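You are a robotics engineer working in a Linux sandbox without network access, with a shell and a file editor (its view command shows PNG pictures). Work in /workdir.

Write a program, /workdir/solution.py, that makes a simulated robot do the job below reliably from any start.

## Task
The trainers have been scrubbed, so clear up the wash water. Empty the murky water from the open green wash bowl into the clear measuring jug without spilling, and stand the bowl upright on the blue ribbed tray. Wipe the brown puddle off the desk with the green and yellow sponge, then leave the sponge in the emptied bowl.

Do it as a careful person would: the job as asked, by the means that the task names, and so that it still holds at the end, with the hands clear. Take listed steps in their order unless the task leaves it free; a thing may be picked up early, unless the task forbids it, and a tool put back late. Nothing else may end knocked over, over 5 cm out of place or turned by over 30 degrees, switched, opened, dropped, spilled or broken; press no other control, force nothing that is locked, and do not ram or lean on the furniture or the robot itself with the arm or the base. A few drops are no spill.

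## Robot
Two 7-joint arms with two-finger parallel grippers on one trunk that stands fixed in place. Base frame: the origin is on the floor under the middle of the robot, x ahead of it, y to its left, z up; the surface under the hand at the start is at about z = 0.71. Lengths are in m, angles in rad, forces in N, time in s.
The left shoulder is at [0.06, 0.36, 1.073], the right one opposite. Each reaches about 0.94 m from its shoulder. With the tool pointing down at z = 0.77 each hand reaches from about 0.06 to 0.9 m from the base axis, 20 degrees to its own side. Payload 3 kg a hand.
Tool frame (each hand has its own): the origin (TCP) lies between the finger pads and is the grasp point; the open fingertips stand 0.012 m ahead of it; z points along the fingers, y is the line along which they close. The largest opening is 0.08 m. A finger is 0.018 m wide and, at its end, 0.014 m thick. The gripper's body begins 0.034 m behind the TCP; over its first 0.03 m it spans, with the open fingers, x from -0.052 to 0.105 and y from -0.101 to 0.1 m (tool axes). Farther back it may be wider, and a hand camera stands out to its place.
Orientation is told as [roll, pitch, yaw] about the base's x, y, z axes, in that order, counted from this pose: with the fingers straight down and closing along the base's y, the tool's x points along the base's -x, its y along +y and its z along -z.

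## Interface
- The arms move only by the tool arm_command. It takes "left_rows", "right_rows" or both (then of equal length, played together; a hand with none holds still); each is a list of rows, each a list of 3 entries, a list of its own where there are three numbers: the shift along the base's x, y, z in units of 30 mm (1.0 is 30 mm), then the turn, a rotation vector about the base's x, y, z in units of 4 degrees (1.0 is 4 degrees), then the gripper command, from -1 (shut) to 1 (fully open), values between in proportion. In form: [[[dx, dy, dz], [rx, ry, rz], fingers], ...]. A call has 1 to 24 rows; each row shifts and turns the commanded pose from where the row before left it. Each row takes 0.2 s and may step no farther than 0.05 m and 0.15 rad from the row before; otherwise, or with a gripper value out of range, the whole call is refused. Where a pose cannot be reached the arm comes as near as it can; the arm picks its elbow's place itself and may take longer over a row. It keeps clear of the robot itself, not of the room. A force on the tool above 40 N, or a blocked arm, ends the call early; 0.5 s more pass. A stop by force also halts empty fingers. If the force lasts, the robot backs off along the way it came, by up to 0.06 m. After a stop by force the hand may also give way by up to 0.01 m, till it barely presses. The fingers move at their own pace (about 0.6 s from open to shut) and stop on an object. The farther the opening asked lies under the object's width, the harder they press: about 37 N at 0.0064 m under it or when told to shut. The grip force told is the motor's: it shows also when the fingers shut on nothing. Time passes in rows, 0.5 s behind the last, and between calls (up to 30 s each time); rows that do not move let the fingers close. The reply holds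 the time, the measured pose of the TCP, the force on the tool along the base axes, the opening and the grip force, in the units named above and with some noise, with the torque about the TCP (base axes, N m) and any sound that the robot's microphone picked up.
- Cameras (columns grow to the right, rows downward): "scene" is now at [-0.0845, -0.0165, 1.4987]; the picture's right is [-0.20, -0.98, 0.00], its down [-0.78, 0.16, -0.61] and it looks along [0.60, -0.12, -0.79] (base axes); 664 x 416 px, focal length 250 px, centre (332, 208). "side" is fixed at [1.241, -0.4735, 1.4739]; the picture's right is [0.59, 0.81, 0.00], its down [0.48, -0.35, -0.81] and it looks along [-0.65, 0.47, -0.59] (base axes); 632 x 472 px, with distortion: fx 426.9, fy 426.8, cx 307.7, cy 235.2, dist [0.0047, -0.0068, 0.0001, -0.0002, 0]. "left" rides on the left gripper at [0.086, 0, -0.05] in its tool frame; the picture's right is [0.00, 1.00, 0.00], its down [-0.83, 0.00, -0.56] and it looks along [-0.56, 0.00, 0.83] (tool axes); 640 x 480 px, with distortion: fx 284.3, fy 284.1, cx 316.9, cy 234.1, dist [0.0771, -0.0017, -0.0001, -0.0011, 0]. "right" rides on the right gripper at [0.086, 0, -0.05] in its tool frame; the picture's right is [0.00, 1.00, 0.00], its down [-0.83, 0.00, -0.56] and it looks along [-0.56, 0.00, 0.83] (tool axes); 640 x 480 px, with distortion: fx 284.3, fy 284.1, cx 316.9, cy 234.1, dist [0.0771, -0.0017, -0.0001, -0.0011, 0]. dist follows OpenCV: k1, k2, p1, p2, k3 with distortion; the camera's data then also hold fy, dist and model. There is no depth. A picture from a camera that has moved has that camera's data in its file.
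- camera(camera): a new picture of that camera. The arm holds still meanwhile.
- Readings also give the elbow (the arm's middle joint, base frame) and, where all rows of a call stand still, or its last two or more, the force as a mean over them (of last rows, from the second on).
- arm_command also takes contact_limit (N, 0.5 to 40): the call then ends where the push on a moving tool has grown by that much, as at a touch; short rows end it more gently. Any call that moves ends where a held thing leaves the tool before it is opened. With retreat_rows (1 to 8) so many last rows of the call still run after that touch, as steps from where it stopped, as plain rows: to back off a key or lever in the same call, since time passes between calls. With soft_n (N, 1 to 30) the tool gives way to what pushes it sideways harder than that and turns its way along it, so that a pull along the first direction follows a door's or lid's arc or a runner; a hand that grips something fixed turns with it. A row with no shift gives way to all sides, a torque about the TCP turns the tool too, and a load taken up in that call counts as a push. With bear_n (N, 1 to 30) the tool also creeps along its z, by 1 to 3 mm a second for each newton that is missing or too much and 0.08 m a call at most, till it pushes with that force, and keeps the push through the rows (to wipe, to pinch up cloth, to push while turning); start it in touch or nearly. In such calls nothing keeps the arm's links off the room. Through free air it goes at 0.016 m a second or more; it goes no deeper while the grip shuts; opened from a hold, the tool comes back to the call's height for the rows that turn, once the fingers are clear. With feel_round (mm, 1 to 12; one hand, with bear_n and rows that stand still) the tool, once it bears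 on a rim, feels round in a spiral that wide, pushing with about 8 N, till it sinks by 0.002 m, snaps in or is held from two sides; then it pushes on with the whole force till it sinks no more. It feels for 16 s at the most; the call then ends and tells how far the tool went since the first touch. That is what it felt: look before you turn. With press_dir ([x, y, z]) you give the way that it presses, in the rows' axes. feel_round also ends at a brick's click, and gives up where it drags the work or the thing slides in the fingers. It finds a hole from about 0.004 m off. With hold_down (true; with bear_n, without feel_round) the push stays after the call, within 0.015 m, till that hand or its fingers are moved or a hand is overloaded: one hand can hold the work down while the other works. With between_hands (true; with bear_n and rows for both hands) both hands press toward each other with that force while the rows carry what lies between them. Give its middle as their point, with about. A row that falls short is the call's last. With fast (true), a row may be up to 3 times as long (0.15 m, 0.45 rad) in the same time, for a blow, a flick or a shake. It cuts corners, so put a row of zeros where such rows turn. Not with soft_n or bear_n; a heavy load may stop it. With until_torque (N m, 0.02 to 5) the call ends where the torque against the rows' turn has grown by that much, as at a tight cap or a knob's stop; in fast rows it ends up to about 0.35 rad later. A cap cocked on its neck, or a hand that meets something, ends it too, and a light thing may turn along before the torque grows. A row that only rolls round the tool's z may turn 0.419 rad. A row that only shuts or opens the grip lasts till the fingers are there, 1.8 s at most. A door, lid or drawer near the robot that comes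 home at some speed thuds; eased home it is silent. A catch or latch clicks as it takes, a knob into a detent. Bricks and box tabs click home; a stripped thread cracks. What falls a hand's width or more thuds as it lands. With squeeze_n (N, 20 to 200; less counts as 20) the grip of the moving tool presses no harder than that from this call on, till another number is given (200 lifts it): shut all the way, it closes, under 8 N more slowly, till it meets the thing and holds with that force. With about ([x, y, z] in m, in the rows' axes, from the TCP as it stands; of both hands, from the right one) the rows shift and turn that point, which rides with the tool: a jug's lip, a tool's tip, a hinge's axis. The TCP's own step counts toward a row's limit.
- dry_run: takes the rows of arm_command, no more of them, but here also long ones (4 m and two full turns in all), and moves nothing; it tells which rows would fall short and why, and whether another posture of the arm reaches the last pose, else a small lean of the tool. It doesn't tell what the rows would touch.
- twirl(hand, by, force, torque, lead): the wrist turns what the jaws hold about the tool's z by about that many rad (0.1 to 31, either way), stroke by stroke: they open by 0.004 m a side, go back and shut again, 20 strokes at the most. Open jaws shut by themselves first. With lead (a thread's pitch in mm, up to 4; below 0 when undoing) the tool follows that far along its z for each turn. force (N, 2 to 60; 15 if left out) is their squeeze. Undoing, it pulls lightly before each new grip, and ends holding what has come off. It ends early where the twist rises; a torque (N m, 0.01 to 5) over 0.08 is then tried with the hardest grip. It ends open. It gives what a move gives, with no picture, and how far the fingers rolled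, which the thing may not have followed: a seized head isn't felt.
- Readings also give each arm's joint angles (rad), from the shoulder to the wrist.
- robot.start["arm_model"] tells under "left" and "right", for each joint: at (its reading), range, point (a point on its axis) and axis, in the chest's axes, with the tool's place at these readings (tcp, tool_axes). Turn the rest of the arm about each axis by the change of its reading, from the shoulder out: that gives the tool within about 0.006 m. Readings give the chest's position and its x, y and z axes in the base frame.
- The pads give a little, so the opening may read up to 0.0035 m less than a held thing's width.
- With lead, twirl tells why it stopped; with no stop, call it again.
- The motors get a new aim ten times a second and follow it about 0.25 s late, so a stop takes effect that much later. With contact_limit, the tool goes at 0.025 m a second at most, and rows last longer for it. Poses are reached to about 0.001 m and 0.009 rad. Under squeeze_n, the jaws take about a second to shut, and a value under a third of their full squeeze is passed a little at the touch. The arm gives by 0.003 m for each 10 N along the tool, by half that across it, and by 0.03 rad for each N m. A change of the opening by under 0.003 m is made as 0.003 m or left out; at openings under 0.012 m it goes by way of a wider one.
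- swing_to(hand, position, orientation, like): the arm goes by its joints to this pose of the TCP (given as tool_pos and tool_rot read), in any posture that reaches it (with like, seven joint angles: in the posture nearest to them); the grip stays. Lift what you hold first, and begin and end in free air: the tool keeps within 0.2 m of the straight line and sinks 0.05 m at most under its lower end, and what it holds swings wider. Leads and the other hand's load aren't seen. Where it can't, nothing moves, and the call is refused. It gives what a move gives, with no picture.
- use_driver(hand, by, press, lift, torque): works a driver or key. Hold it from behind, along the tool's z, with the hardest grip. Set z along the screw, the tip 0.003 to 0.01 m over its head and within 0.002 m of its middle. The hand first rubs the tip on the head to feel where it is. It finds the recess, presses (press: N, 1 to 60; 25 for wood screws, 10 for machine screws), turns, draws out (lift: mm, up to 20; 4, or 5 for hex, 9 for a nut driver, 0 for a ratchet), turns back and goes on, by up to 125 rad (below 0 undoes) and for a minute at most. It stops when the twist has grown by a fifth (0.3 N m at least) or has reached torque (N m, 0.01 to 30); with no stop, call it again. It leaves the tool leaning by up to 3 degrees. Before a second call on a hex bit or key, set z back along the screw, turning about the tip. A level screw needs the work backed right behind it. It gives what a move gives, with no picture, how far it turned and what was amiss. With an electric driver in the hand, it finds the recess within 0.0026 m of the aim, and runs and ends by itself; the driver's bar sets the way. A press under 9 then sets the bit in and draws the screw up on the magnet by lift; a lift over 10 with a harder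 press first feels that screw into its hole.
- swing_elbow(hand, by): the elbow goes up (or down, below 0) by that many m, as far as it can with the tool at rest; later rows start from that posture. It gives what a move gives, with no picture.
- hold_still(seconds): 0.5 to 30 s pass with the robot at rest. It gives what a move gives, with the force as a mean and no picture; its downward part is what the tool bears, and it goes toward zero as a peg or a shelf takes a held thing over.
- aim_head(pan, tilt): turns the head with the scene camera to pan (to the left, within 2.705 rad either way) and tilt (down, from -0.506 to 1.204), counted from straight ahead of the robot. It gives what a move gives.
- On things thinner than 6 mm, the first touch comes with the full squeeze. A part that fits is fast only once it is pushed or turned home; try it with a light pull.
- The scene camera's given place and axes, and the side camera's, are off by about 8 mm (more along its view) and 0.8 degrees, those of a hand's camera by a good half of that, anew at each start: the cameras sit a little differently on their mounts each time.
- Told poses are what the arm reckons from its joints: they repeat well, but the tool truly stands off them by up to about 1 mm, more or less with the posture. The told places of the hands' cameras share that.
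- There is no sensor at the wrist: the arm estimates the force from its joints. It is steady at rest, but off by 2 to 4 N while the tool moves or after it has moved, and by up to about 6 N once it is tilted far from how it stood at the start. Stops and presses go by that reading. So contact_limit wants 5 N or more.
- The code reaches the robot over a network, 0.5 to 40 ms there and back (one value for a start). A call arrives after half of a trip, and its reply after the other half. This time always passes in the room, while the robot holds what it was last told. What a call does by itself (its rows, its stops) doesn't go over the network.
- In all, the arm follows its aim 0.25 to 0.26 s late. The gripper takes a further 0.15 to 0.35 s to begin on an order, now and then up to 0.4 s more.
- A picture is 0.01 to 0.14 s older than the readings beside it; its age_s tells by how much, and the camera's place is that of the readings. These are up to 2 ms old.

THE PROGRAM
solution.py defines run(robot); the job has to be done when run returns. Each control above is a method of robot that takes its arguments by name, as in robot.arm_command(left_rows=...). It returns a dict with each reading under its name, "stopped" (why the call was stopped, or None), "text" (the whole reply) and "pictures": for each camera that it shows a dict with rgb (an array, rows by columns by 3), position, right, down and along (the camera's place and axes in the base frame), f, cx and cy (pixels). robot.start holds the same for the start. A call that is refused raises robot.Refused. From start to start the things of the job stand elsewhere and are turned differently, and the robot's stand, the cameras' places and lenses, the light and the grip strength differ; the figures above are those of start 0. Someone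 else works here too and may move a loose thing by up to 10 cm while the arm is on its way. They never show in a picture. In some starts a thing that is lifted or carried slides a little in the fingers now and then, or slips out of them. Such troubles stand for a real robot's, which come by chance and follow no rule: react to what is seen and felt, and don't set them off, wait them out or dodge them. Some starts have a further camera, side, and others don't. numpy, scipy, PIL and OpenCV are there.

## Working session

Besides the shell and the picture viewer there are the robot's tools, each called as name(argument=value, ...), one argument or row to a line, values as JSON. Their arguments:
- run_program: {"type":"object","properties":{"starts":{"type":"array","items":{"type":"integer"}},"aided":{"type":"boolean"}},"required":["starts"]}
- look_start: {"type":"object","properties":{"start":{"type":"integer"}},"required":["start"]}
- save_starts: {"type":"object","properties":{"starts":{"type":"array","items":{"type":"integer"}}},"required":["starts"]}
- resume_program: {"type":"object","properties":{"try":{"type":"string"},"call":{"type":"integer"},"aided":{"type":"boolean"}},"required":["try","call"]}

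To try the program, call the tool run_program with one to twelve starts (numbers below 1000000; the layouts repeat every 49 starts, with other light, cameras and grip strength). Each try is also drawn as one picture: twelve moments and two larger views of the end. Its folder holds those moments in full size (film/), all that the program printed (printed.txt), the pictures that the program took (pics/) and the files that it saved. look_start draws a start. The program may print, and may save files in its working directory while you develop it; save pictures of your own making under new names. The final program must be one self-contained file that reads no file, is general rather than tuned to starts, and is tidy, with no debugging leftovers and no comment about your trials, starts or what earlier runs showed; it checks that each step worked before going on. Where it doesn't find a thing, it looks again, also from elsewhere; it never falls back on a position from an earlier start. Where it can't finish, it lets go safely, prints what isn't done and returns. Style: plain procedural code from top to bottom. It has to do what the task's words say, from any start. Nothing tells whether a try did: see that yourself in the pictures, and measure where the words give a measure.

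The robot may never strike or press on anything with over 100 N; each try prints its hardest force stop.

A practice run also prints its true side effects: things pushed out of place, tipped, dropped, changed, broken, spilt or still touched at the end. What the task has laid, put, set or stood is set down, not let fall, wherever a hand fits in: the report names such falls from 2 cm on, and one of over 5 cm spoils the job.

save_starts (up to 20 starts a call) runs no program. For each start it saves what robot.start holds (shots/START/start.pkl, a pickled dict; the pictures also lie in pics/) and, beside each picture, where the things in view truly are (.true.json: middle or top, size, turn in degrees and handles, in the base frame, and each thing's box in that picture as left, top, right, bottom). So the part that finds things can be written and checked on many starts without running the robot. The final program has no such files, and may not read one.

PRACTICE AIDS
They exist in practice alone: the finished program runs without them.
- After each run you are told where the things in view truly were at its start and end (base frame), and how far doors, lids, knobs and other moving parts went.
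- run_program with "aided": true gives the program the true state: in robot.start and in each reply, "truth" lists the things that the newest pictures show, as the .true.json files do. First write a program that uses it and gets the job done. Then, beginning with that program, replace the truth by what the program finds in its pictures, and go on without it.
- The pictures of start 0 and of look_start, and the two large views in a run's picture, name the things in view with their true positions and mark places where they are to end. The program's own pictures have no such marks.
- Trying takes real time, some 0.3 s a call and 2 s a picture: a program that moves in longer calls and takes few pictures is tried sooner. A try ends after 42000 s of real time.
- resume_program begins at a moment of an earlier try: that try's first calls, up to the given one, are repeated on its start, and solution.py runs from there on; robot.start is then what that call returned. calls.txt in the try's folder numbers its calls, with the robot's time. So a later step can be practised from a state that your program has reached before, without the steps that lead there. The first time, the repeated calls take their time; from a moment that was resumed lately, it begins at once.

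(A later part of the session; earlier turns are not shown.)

View /workdir/runs/029_start124/film.png

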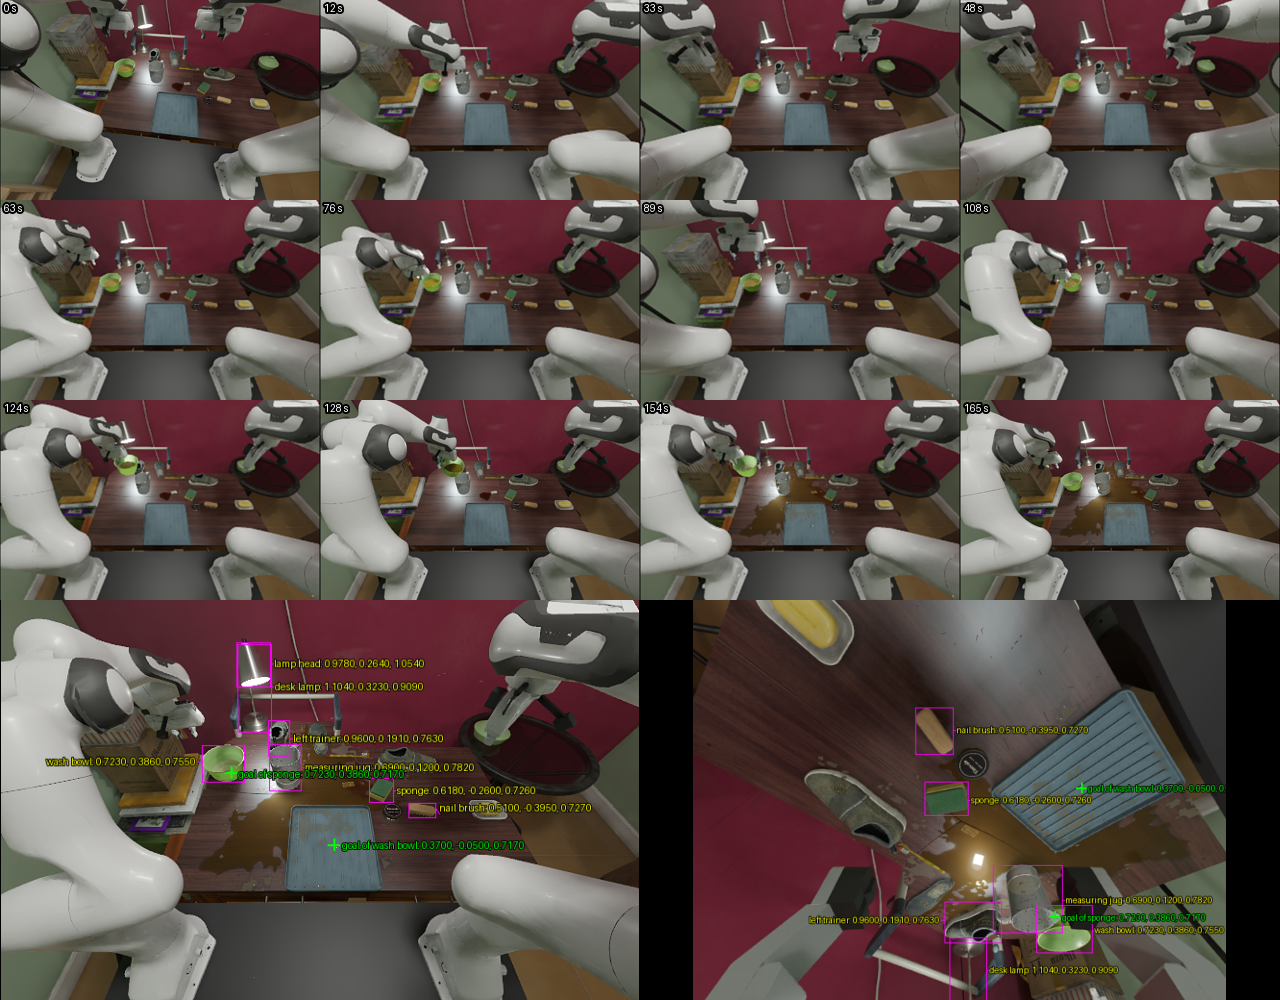

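```bash
cd /workdir && ls && wc -l src/* && cat src/00_head.py src/10_camera.py
```

```text
body.py
body_pour.py
build.sh
camlib.py
data.py
dev.py
devlib.py
explib.py
inhand.pkl
inhand.py
mkp.sh
mkresume.py
mont.py
pics
prof.py
pv.py
runs
sc.pkl
shots
solution.py
src
start0
t1.py
t10.py
t11.py
t12.py
t13.py
t14.py
t15.py
t16.py
t17.py
t18.py
t19.py
t2.py
t20.py
t21.py
t22.py
t2a.py
t3.py
t4.py
t5.py
t6.py
t7.py
t8.py
t9.py
tab.py
tints.pkl
tri.py
trouble.py
v
z.py
   71 src/00_head.py
  209 src/10_camera.py
  124 src/20_find.py
  117 src/30_plan.py
  101 src/40_move.py
  160 src/50_survey.py
  270 src/60_bowl.py
  148 src/70_sponge.py
   61 src/90_run.py
 1261 total
"""Pour the wash bowl into the jug, stand it on the tray, wipe up the puddle, put the sponge in the bowl."""
import cv2
import numpy as np
from scipy import ndimage
from scipy.optimize import least_squares
from scipy.spatial import KDTree
from scipy.spatial.transform import Rotation

DESK = 0.71
DESK_AREA = (0.22, 1.08, -0.7, 0.55)            # x and y limits of the search for things
WIPING_AREA = (0.25, 0.95, -0.65, 0.35)

BOWL_RADIUS, BOWL_HEIGHT, BOWL_FLARE = 0.0825, 0.089, 13.0
BOWL_WALL = np.array([[0.0825, 0.0], [0.0805, 0.004], [0.074, 0.035],      # radius, depth under the rim
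                      [0.069, 0.058], [0.063, 0.075], [0.052, 0.089]])
JUG_RADIUS, JUG_HEIGHT, JUG_HANDLE = 0.0575, 0.145, 0.107
TRAY_SIZE, TRAY_FLOOR, TRAY_EDGE = (0.30, 0.33), 0.007, 0.018
TRAY_TINTS = np.array([-0.19, 0.045])           # its redness and blueness in a neutral camera
SPONGE_SIZE = (0.09, 0.06, 0.032)

UP = np.array([0.0, 0.0, 1.0])
FINGERS_DOWN = np.diag([-1.0, 1.0, -1.0])


class GiveUp(Exception):
    """A step cannot be done."""


class Slipped(Exception):
    """What a hand held is gone from its fingers."""


def turn(axis, degrees):
    return Rotation.from_euler(axis, degrees, degrees=True).as_matrix()


def pose(position, rotation=np.eye(3)):
    """A pose as a 4 by 4 matrix; stacks of positions and rotations give a stack."""
    matrix = np.zeros(np.shape(position)[:-1] + (4, 4))
    matrix[..., :3, :3], matrix[..., :3, 3], matrix[..., 3, 3] = rotation, position, 1
    return matrix


def placed(frame, points):
    return points @ np.swapaxes(frame[..., :3, :3], -1, -2) + frame[..., None, :3, 3]


def step_between(start, end):
    """The shift and the rotation vector that lead from one pose to another."""
    rotation = end[..., :3, :3] @ np.swapaxes(start[..., :3, :3], -1, -2)
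    return end[..., :3, 3] - start[..., :3, 3], Rotation.from_matrix(rotation).as_rotvec()


def between(start, end, share):
    shift, twist = step_between(start, end)
    return pose(start[..., :3, 3] + share * shift, Rotation.from_rotvec(share * twist).as_matrix() @ start[..., :3, :3])


def heading(degrees):
    angle = np.radians(degrees)
    return np.stack([np.cos(angle), np.sin(angle), 0 * angle], -1)


def at_height(xy, z):
    return np.array([xy[0], xy[1], z])


def apart(a, b):
    return float(np.hypot(a[0] - b[0], a[1] - b[1]))


# ---------------------------------------------------------------- camera geometry

HAND_CAMERA = np.array([0.086, 0, -0.05])                                       # in the tool's frame
HAND_CAMERA_AXES = np.array([[0, -0.83, -0.56], [1, 0, 0], [0, -0.56, 0.83]])


def make_view(picture, error, in_front=()):
    """A picture with its camera's pose, corrected by the mount's error (shift, turn; camera axes).

    in_front lists the corners, in the tool's frame, of bodies that block a hand camera's sight."""
    axes = np.column_stack([picture["right"], picture["down"], picture["along"]])
    lens = np.array([[picture["f"], 0, picture["cx"]],
                     [0, picture.get("fy", picture["f"]), picture["cy"]], [0, 0, 1.0]])
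    view = {"rgb": np.ascontiguousarray(picture["rgb"], np.uint8), "lens": lens,
            "dist": np.array(picture.get("dist", np.zeros(5)), float),
            "position": np.array(picture["position"], float), "axes": Rotation.from_matrix(axes).as_matrix()}
    view["clear"] = np.full(view["rgb"].shape[:2], 255, np.uint8)
    for corners in in_front:
        pixels = project(dict(view, position=HAND_CAMERA, axes=HAND_CAMERA_AXES), corners)
        cv2.fillConvexPoly(view["clear"], cv2.convexHull(pixels.astype(np.int32)), 0)
    return corrected(view, error)


def corrected(view, error):
    return dict(view, position=view["position"] + view["axes"] @ error[:3],
                axes=view["axes"] @ Rotation.from_rotvec(error[3:]).as_matrix())


def finger_corners(opening):
    return [[[x, side * (opening / 2 + y), z] for x in (-0.015, 0.014)
             for y, z in ((-0.005, 0.017), (0.019, 0.017), (0.002, -0.045), (0.038, -0.045))] for side in (-1, 1)]


def project(view, points):
    """Pixels of base-frame points; far off the picture for those that the camera doesn't face."""
    seen = (np.asarray(points, float) - view["position"]) @ view["axes"]
    depth = np.maximum(seen[..., 2], 1e-6)
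    x, y = np.clip(seen[..., 0] / depth, -3, 3), np.clip(seen[..., 1] / depth, -3, 3)
    k1, k2, p1, p2, k3 = view["dist"]
    r2 = np.minimum(x * x + y * y, 4.0)
    scale = 1 + r2 * (k1 + r2 * (k2 + r2 * k3))
    u = x * scale + 2 * p1 * x * y + p2 * (r2 + 2 * x * x)
    v = y * scale + 2 * p2 * x * y + p1 * (r2 + 2 * y * y)
    pixels = np.stack([u, v], -1) * np.diag(view["lens"])[:2] + view["lens"][:2, 2]
    return np.where(seen[..., 2:] > 0.01, pixels, -1e4)


def grid(area, step):
    """The x and y of a map's cells; rows run along x and columns along y."""
    return np.stack(np.meshgrid(np.arange(area[0], area[1], step), np.arange(area[2], area[3], step),
                                indexing="ij"), -1)


def around(xy, reach):
    return xy[0] - reach, xy[0] + reach, xy[1] - reach, xy[1] + reach


def widened(area, by):
    return area[0] - by, area[1] + by, area[2] - by, area[3] + by


def overhead(view, cells, z):
    """The picture laid onto the level plane at z, and which of the cells it shows."""
    pixels = project(view, np.dstack([cells, np.full(cells.shape[:2], z)])).astype(np.float32)
    rgb = cv2.remap(view["rgb"], pixels, None, cv2.INTER_LINEAR, borderMode=cv2.BORDER_REPLICATE)
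    return rgb.astype(np.float32), cv2.remap(view["clear"], pixels, None, cv2.INTER_LINEAR) > 250


def blur(image, sigma):
    return cv2.GaussianBlur(np.asarray(image, np.float32), (0, 0), sigma)


def disc(radius):
    return cv2.getStructuringElement(cv2.MORPH_ELLIPSE, (2 * radius + 1, 2 * radius + 1))


def shrink(mask, radius):
    return cv2.erode(mask.astype(np.uint8), disc(radius)) > 0


def grow(mask, radius):
    return cv2.dilate(mask.astype(np.uint8), disc(radius)) > 0


def tints(rgb):
    """Redness (red over green) and blueness (blue over green), which don't change with brightness."""
    level = np.log(np.asarray(rgb, np.float32) + 6)
    return level[..., 0] - level[..., 1], level[..., 2] - level[..., 1]


def edge_map(rgb, shown, sigma, faint):
    """Edges as complex numbers: near 1 in size unless they are faint, with twice the angle of the way across them."""
    down, across = np.gradient(blur(np.log(rgb + 20.0), sigma), axis=(0, 1))
    edges = ((down + 1j * across) ** 2).sum(2)
    return edges * shrink(shown, int(2 * sigma + 0.5)) / (np.abs(edges) + faint ** 2)


def colour_gains(views):
    """What undoes a camera's colour cast, judged by the tray: the bluest wide thing on the desk."""
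    maps = [overhead(view, grid((0.3, 0.85, -0.6, 0.2), 0.004), DESK) for view in views]
    seen = np.concatenate([np.dstack(tints(blur(rgb, 1)))[shown] for rgb, shown in maps])
    cold = seen[:, 1] - seen[:, 0]
    red, blue = np.clip(TRAY_TINTS - np.median(seen[cold >= np.percentile(cold, 88)], 0), -0.16, 0.16)
    return np.exp([red, 0, blue])


def balanced(view, gains):
    return dict(view, rgb=np.clip(view["rgb"] * gains + 0.5, 0, 255).astype(np.uint8))


def peak_offset(before, at, after):
    return 0.5 * (before - after) / min(before - 2 * at + after, -1e-9)


def shared_marks(first, second, cells):
    """Marks on the desk that two views both show: where each view puts them."""
    maps, usable = [], True
    for view in (first, second):
        rgb, shown = overhead(view, cells, DESK)
        grey = np.log(rgb.mean(2) + 10)
        maps.append(blur(grey, 1.0) - blur(grey, 5))
        usable = usable & shrink(shown, 22) & shrink(tints(blur(rgb, 3))[0] > -0.05, 8)
    patch, reach = 14, 12
    usable[:patch + reach] = usable[-patch - reach:] = False
    usable[:, :patch + reach] = usable[:, -patch - reach:] = False
    corners = cv2.goodFeaturesToTrack(maps[0], 200, 0.002, 10, mask=usable.astype(np.uint8), blockSize=9)
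    step, pairs = cells[1, 0, 0] - cells[0, 0, 0], []
    for j, i in ([] if corners is None else corners[:, 0].astype(int)):
        wide = patch + reach
        match = cv2.matchTemplate(maps[1][i - wide:i + wide + 1, j - wide:j + wide + 1],
                                  maps[0][i - patch:i + patch + 1, j - patch:j + patch + 1], cv2.TM_CCOEFF_NORMED)
        a, b = np.unravel_index(match.argmax(), match.shape)
        if match[a, b] > 0.6 and 0 < a < 2 * reach and 0 < b < 2 * reach:
            shift = np.array([a + peak_offset(*match[a - 1:a + 2, b]), b + peak_offset(*match[a, b - 1:b + 2])])
            pairs.append([cells[i, j], cells[i, j] + (shift - reach) * step])
    return np.reshape(pairs, (-1, 2, 2))


def mount_error(views, area):
    """How a hand's camera sits on its mount: the error that makes its views of the desk agree."""
    cells, sightings = grid(area, 0.0015), []
    for index, first in enumerate(views):
        for second in views[index + 1:]:
            marks = shared_marks(first, second, cells)
            marks = np.dstack([marks, np.full(marks.shape[:2], DESK)])
            sightings.append([(view, (marks[:, k] - view["position"]) @ view["axes"])
                              for k, view in enumerate((first, second))])

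    def on_desk(view, rays, error):
        view = corrected(view, error)
        rays = rays @ view["axes"].T
        return view["position"][:2] + rays[:, :2] * (DESK - view["position"][2]) / rays[:, 2:]

    def misfit(scaled):
        error = scaled * spread
        gaps = np.concatenate([on_desk(*a, error) - on_desk(*b, error) for a, b in sightings]) / 0.001
        size = np.maximum((gaps ** 2).sum(1, keepdims=True), 1e-9)
        return np.concatenate([(gaps * np.sqrt(tolerance ** 2 * np.log1p(size / tolerance ** 2) / size)).ravel(), scaled])

    spread, scaled = np.repeat([0.004, 0.008], 3), np.zeros(6)
    for tolerance in (5.0, 2.0, 1.0):
        scaled = least_squares(misfit, scaled).x
    return scaled * spread


def aligned(view, other):
    """The view, turned a little so that it agrees with the other about the marks on the desk."""
    marks = shared_marks(view, other, grid(around(view["position"], 0.4), 0.0015))
    if len(marks) < 10:
        return view
    rays = np.dstack([marks, np.full(marks.shape[:2], DESK)]) - view["position"]
    rays, weights = rays / np.linalg.norm(rays, axis=2, keepdims=True), None
    for _ in range(10):
        rotation = Rotation.align_vectors(rays[:, 1], rays[:, 0], weights)[0]
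        weights = 1 / (1 + ((rotation.apply(rays[:, 0]) - rays[:, 1]) ** 2).sum(1) / 0.001 ** 2)
    return dict(view, axes=rotation.as_matrix() @ view["axes"])


def stereo_points(first, second):
    """Base-frame points from two views taken side by side."""
    second = aligned(second, first)
    if (second["position"] - first["position"]) @ first["axes"][:, 0] < 0:
        first, second = second, first
    base = np.linalg.norm(second["position"] - first["position"])
    right = (second["position"] - first["position"]) / base
    down = np.cross(first["axes"][:, 2], right)
    down /= np.linalg.norm(down)
    axes = np.column_stack([right, down, np.cross(right, down)])
    reach, (height, width) = 96, np.add(first["clear"].shape, (160, 60))
    lens = first["lens"] + [[0, 0, reach + 30], [0, 0, 80], [0, 0, 0]]
    greys, clear = [], []
    for view in (first, second):
        maps = cv2.initUndistortRectifyMap(view["lens"], view["dist"], axes.T @ view["axes"], lens,
                                           (int(width + reach), int(height)), cv2.CV_32FC1)
        grey = cv2.remap(blur(np.sqrt(view["rgb"].mean(2)) * 16, 0.8), *maps, cv2.INTER_LINEAR)
        greys.append(np.clip(grey, 0, 255).astype(np.uint8))
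        clear.append(shrink(cv2.remap(view["clear"], *maps, cv2.INTER_LINEAR) > 250, 4))
    matcher = cv2.StereoSGBM_create(0, reach, 7, P1=300, P2=2400, disp12MaxDiff=1, uniquenessRatio=15,
                                    speckleWindowSize=120, speckleRange=1, mode=cv2.STEREO_SGBM_MODE_HH)
    disparity = matcher.compute(*greys) / 16.0
    edges = blur(np.abs(cv2.Sobel(greys[0], cv2.CV_32F, 1, 0)), 1.5)
    v, u = np.nonzero((disparity > 8) & clear[0] & (edges > 12))
    there = np.maximum(u - disparity[v, u], 0).astype(int)
    alike = clear[1][v, there] & (np.abs(greys[0][v, u] - greys[1][v, there].astype(float)) < 16)
    v, u = v[alike], u[alike]
    rays = np.column_stack([u, v, np.ones(len(u))]) @ np.linalg.inv(lens).T
    return first["position"] + (rays * (lens[0, 0] * base / disparity[v, u])[:, None]) @ axes.T
```

```bash
cd /workdir && cat src/30_plan.py src/40_move.py
```

```text
# ---------------------------------------------------------------- planning

def box_points(low, high, spacing=0.018):
    """Points all over the faces of a box."""
    sides = [np.linspace(a, b, int(np.ceil((b - a) / spacing)) + 1) for a, b in zip(low, high)]
    points = np.stack(np.meshgrid(*sides), -1).reshape(-1, 3)
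    return points[(np.isclose(points, low) | np.isclose(points, high)).any(1)]


def round_points(rings, count=28):
    """Points on level rings about the z axis, each given as (radius, z)."""
    return np.concatenate([radius * heading(np.arange(count) * 360 / count) + z * UP for radius, z in rings])


HAND_POINTS = np.concatenate([
    box_points((-0.021, -0.1, -0.1), (0.021, 0.1, -0.034), 0.025),             # body
    box_points((-0.031, -0.07, -0.1), (0.031, 0.07, -0.042), 0.035),
    box_points((0.05, -0.028, -0.085), (0.105, 0.028, -0.034), 0.028),         # camera
    box_points((-0.052, -0.02, -0.1), (-0.05, 0.02, -0.045), 0.04),
    [[x, y, z] for x in (-0.009, 0.009) for y in (-0.052, 0.052) for z in (0.012, -0.012)],
    round_points([(0.05, -0.125), (0.06, -0.16), (0.06, -0.2), (0.055, -0.25)], 10)])
BOWL_POINTS = round_points([(radius, -depth) for radius, depth in BOWL_WALL[[0, 2, 4, 5]]], 20)
NO_POINTS = np.zeros((0, 3))
LINK_RADIUS = 0.07
ROOM_CORNER, ROOM_CELL, ROOM_SHAPE = np.array([0.1, -0.9, DESK]), 0.01, (120, 180, 80)


def arm_shape(job, hand, joints):
    """For rows of joint angles: the tool's pose, and a point on each joint's axis and that axis."""
    model, chest = job["robot"].start["arm_model"][hand], np.array(job["now"]["chest position"])
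    moved, points, axes = pose(np.zeros((len(joints), 3))), [], []
    for k in range(7):
        points.append(moved[:, :3, :3] @ (chest + model["point"][k]) + moved[:, :3, 3])
        axes.append(moved[:, :3, :3] @ np.array(model["axis"][k]))
        rotation = Rotation.from_rotvec(axes[k] * (joints[:, k:k + 1] - model["at"][k])).as_matrix()
        moved = pose(points[k] - np.einsum("nij,nj->ni", rotation, points[k]), rotation) @ moved
    tool = moved @ pose(chest + model["tcp"], np.transpose(model["tool_axes"]))
    return tool, np.stack(points, 1), np.stack(axes, 1)


def reach(job, hand, joints, goals):
    """The least turns of the joints that bring the tool to the goals; whether they do; the forearm's line."""
    for remaining in (3, 2, 1, 0):
        tool, points, axes = arm_shape(job, hand, joints)
        miss = np.concatenate(step_between(tool, goals), 1)
        if remaining:
            effect = np.concatenate([np.cross(axes, tool[:, None, :3, 3] - points), axes], 2)
            weights = np.linalg.solve(np.swapaxes(effect, 1, 2) @ effect + 1e-4 * np.eye(6), miss[..., None])
            joints = joints + (effect @ weights)[..., 0]
    forearm = np.stack([points[:, 3] + share * (points[:, 4] - points[:, 3]) for share in np.linspace(0, 1, 6)], 1)
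    return joints, (np.abs(miss) < np.repeat([0.003, 0.02], 3)).all(1), forearm


def room_cells(points):
    cells = np.round((points - ROOM_CORNER) / ROOM_CELL).astype(int)
    return tuple(cells[((cells >= 0) & (cells < ROOM_SHAPE)).all(1)].T)


def solid_points(points):
    """Thins stereo points to one a cell, leaving out the desk and specks."""
    counts = np.zeros(ROOM_SHAPE, int)
    np.add.at(counts, room_cells(points[points[:, 2] > DESK + 0.025]), 1)
    solid = counts >= 4
    labels, _ = ndimage.label(ndimage.binary_dilation(solid), np.ones((3, 3, 3)))
    solid &= np.bincount(labels[solid], minlength=labels.max() + 1)[labels] >= 8
    return np.argwhere(solid) * ROOM_CELL + ROOM_CORNER


def distance_field(points):
    free = np.ones(ROOM_SHAPE, bool)
    free[room_cells(points)] = False
    return ndimage.distance_transform_edt(free).astype(np.float32) * ROOM_CELL


def distances(field, points):
    cells = np.moveaxis((points - ROOM_CORNER) / ROOM_CELL, -1, 0)
    return ndimage.map_coordinates(field, cells, order=1, mode="nearest")


def way_from_here(job, hand):
    return [{"poses": [tool_pose(job, hand)], "joints": np.array(job["now"][hand + "_joint angles"]), "cost": 0.0}]


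def extend(job, hand, field, ways, options, load=NO_POINTS, keep=60):
    """Carries each way on by each option, a (cost, poses) that options(way) lists; keeps the best.

    Long turns of the joints, joints near their limits and nearness to obstacles add to the cost."""
    pairs = [(dict(way, choice=choice), *option) for way in ways for choice, option in enumerate(options(way))]
    if not pairs:
        return []
    keys = np.array([[way["poses"][-1], *poses] for way, _, poses in pairs])
    joints = np.array([way["joints"] for way, _, _ in pairs])
    costs = np.array([way["cost"] + cost for way, cost, _ in pairs])
    limits = np.array(job["robot"].start["arm_model"][hand]["range"])
    limits[3, 0] = 0.55                                                        # the elbow is straight there
    body = np.concatenate([HAND_POINTS, load])
    for leg in range(keys.shape[1] - 1):
        shift, twist = step_between(keys[:, leg], keys[:, leg + 1])
        count = int(max(np.linalg.norm(shift, axis=1).max() / 0.04, np.linalg.norm(twist, axis=1).max() / 0.25)) + 1
        for share in np.arange(1, count + 1) / count:
            alive = np.flatnonzero(np.isfinite(costs))
            if not len(alive):
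                return []
            goals = between(keys[alive, leg], keys[alive, leg + 1], share)
            turned, reached, forearm = reach(job, hand, joints[alive], goals)
            points = placed(goals, body)
            room = np.minimum(distances(field, points).min(1), distances(field, forearm).min(1) - LINK_RADIUS)
            room = np.minimum(room, points[..., 0].min(1) - 0.15)
            play = np.minimum(turned - limits[:, 0], limits[:, 1] - turned).min(1)
            costs[alive] += np.linalg.norm(turned - joints[alive], axis=1)
            costs[alive] += (12 * ramp(room, 0.045, 0.0) ** 3 + 6 * ramp(play, 0.45, 0.0) ** 2) / np.sqrt(count)
            costs[alive[~reached | (room < 0.007) | (play < 0.1)]] = np.inf
            joints[alive] = turned
    return [dict(pairs[k][0], poses=pairs[k][0]["poses"] + list(pairs[k][2]), joints=joints[k], cost=costs[k])
            for k in np.argsort(costs)[:keep] if np.isfinite(costs[k])]


# ---------------------------------------------------------------- moving and looking

BRISK, CAREFUL, STEADY = (0.04, 0.13), (0.025, 0.1), (0.016, 0.06)            # a row's longest shift and turn
OPEN, SHUT = 0.08, 0.0


def tool_pose(job, hand):
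    rotation = Rotation.from_euler("xyz", job["now"][hand + "_tool_rot"]).as_matrix()
    return pose(job["now"][hand + "_tool_pos"], rotation @ FINGERS_DOWN)


def hand_at(position, yaw=0.0, pitch=0.0):
    return pose(position, turn("z", yaw) @ turn("y", pitch) @ FINGERS_DOWN)


def raised(frame, by):
    return pose(by * UP) @ frame


def rows_through(job, hand, poses):
    poses = np.array([tool_pose(job, hand), *poses])
    shifts, twists = step_between(poses[:-1], poses[1:])
    return [[(shift / 0.03).tolist(), (np.degrees(twist) / 4).tolist(), job["opening"][hand] / 0.04 - 1]
            for shift, twist in zip(shifts, twists)]


def grips_something(job, hand):
    return job["now"][hand + "_grasp_force"] > 2 and job["now"][hand + "_grip_width"] > 0.0015


def play(job, hand, poses, **options):
    """One row for each pose; tells why the call was stopped, if it was. Goes on if a held thing only shifted."""
    for _ in range(5):
        job["now"] = job["robot"].arm_command(**{hand + "_rows": rows_through(job, hand, poses)}, **options)
        if hand in job["way back"] and not grips_something(job, hand):
            raise Slipped
        if "left the tool" not in (job["now"]["stopped"] or ""):
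            break
        shifts, twists = step_between(tool_pose(job, hand)[None], np.array(poses))
        poses = poses[(np.linalg.norm(shifts, axis=1) + 0.3 * np.linalg.norm(twists, axis=1)).argmin():]
    return job["now"]["stopped"]


def glide(job, hand, goal, pace=BRISK):
    """Goes straight to a pose, setting off and stopping softly; tells why it was stopped, if it was."""
    for _ in range(10):
        start = tool_pose(job, hand)
        shift, twist = step_between(start, goal)
        rows = np.pi / 2 * max(np.linalg.norm(shift) / pace[0], np.linalg.norm(twist) / pace[1])
        calls = int(rows / 24) + 1
        shares = 0.5 - 0.5 * np.cos(np.linspace(0, np.pi, max(int(rows / calls), 2) + 2)[1:])
        stopped = play(job, hand, [between(start, goal, share / calls) for share in shares])
        if stopped or calls == 1:
            return stopped
    return "out of reach"


def go(job, hand, goals, pace=BRISK):
    """Goes through free air from pose to pose, and makes sure of arriving."""
    for goal in goals:
        stopped = glide(job, hand, goal, pace)
        shift, twist = step_between(tool_pose(job, hand), goal)
        if stopped or np.linalg.norm(shift) > 0.015 or np.linalg.norm(twist) > 0.08:
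            raise GiveUp(f"the {hand} hand did not get to its place ({stopped or 'out of reach'})")


def travel(job, hand, goal):
    """Goes to a pose high above the desk, turning the hand the long way round if the wrist needs that."""
    half = between(tool_pose(job, hand), goal, 0.5)
    detour = pose(half[:3, 3], turn("z", 180) @ half[:3, :3])
    ways = extend(job, hand, np.ones(ROOM_SHAPE), way_from_here(job, hand),
                  lambda _: [(0, [half, goal]), (0, [detour, goal])])
    go(job, hand, [detour, goal] if ways and ways[0]["choice"] else [goal])


def creep(job, hand, goal):
    """Goes the last bit to a pose very slowly; tells whether a touch ended that early."""
    start = tool_pose(job, hand)
    count = int(np.linalg.norm(goal[:3, 3] - start[:3, 3]) / 0.002) + 1
    steps = [between(start, goal, share) for share in np.arange(1, count + 1) / count]
    return any(play(job, hand, steps[first:first + 24], contact_limit=6) for first in range(0, count, 24))


def set_fingers(job, hand, opening):
    job["opening"][hand] = opening
    play(job, hand, [tool_pose(job, hand)] * 5)


def release(job, hand, opening):
    job["way back"].pop(hand, None)
    set_fingers(job, hand, opening)


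def look(job, camera, held=None):
    """A new view; held lists the corners of what that camera's hand holds."""
    in_front = [] if camera == "scene" else finger_corners(job["now"][camera + "_grip_width"])
    picture = job["robot"].camera(camera=camera)["pictures"][camera]
    view = make_view(picture, job["mount"][camera], in_front + ([] if held is None else [held]))
    return balanced(view, job["gains"][camera])
```

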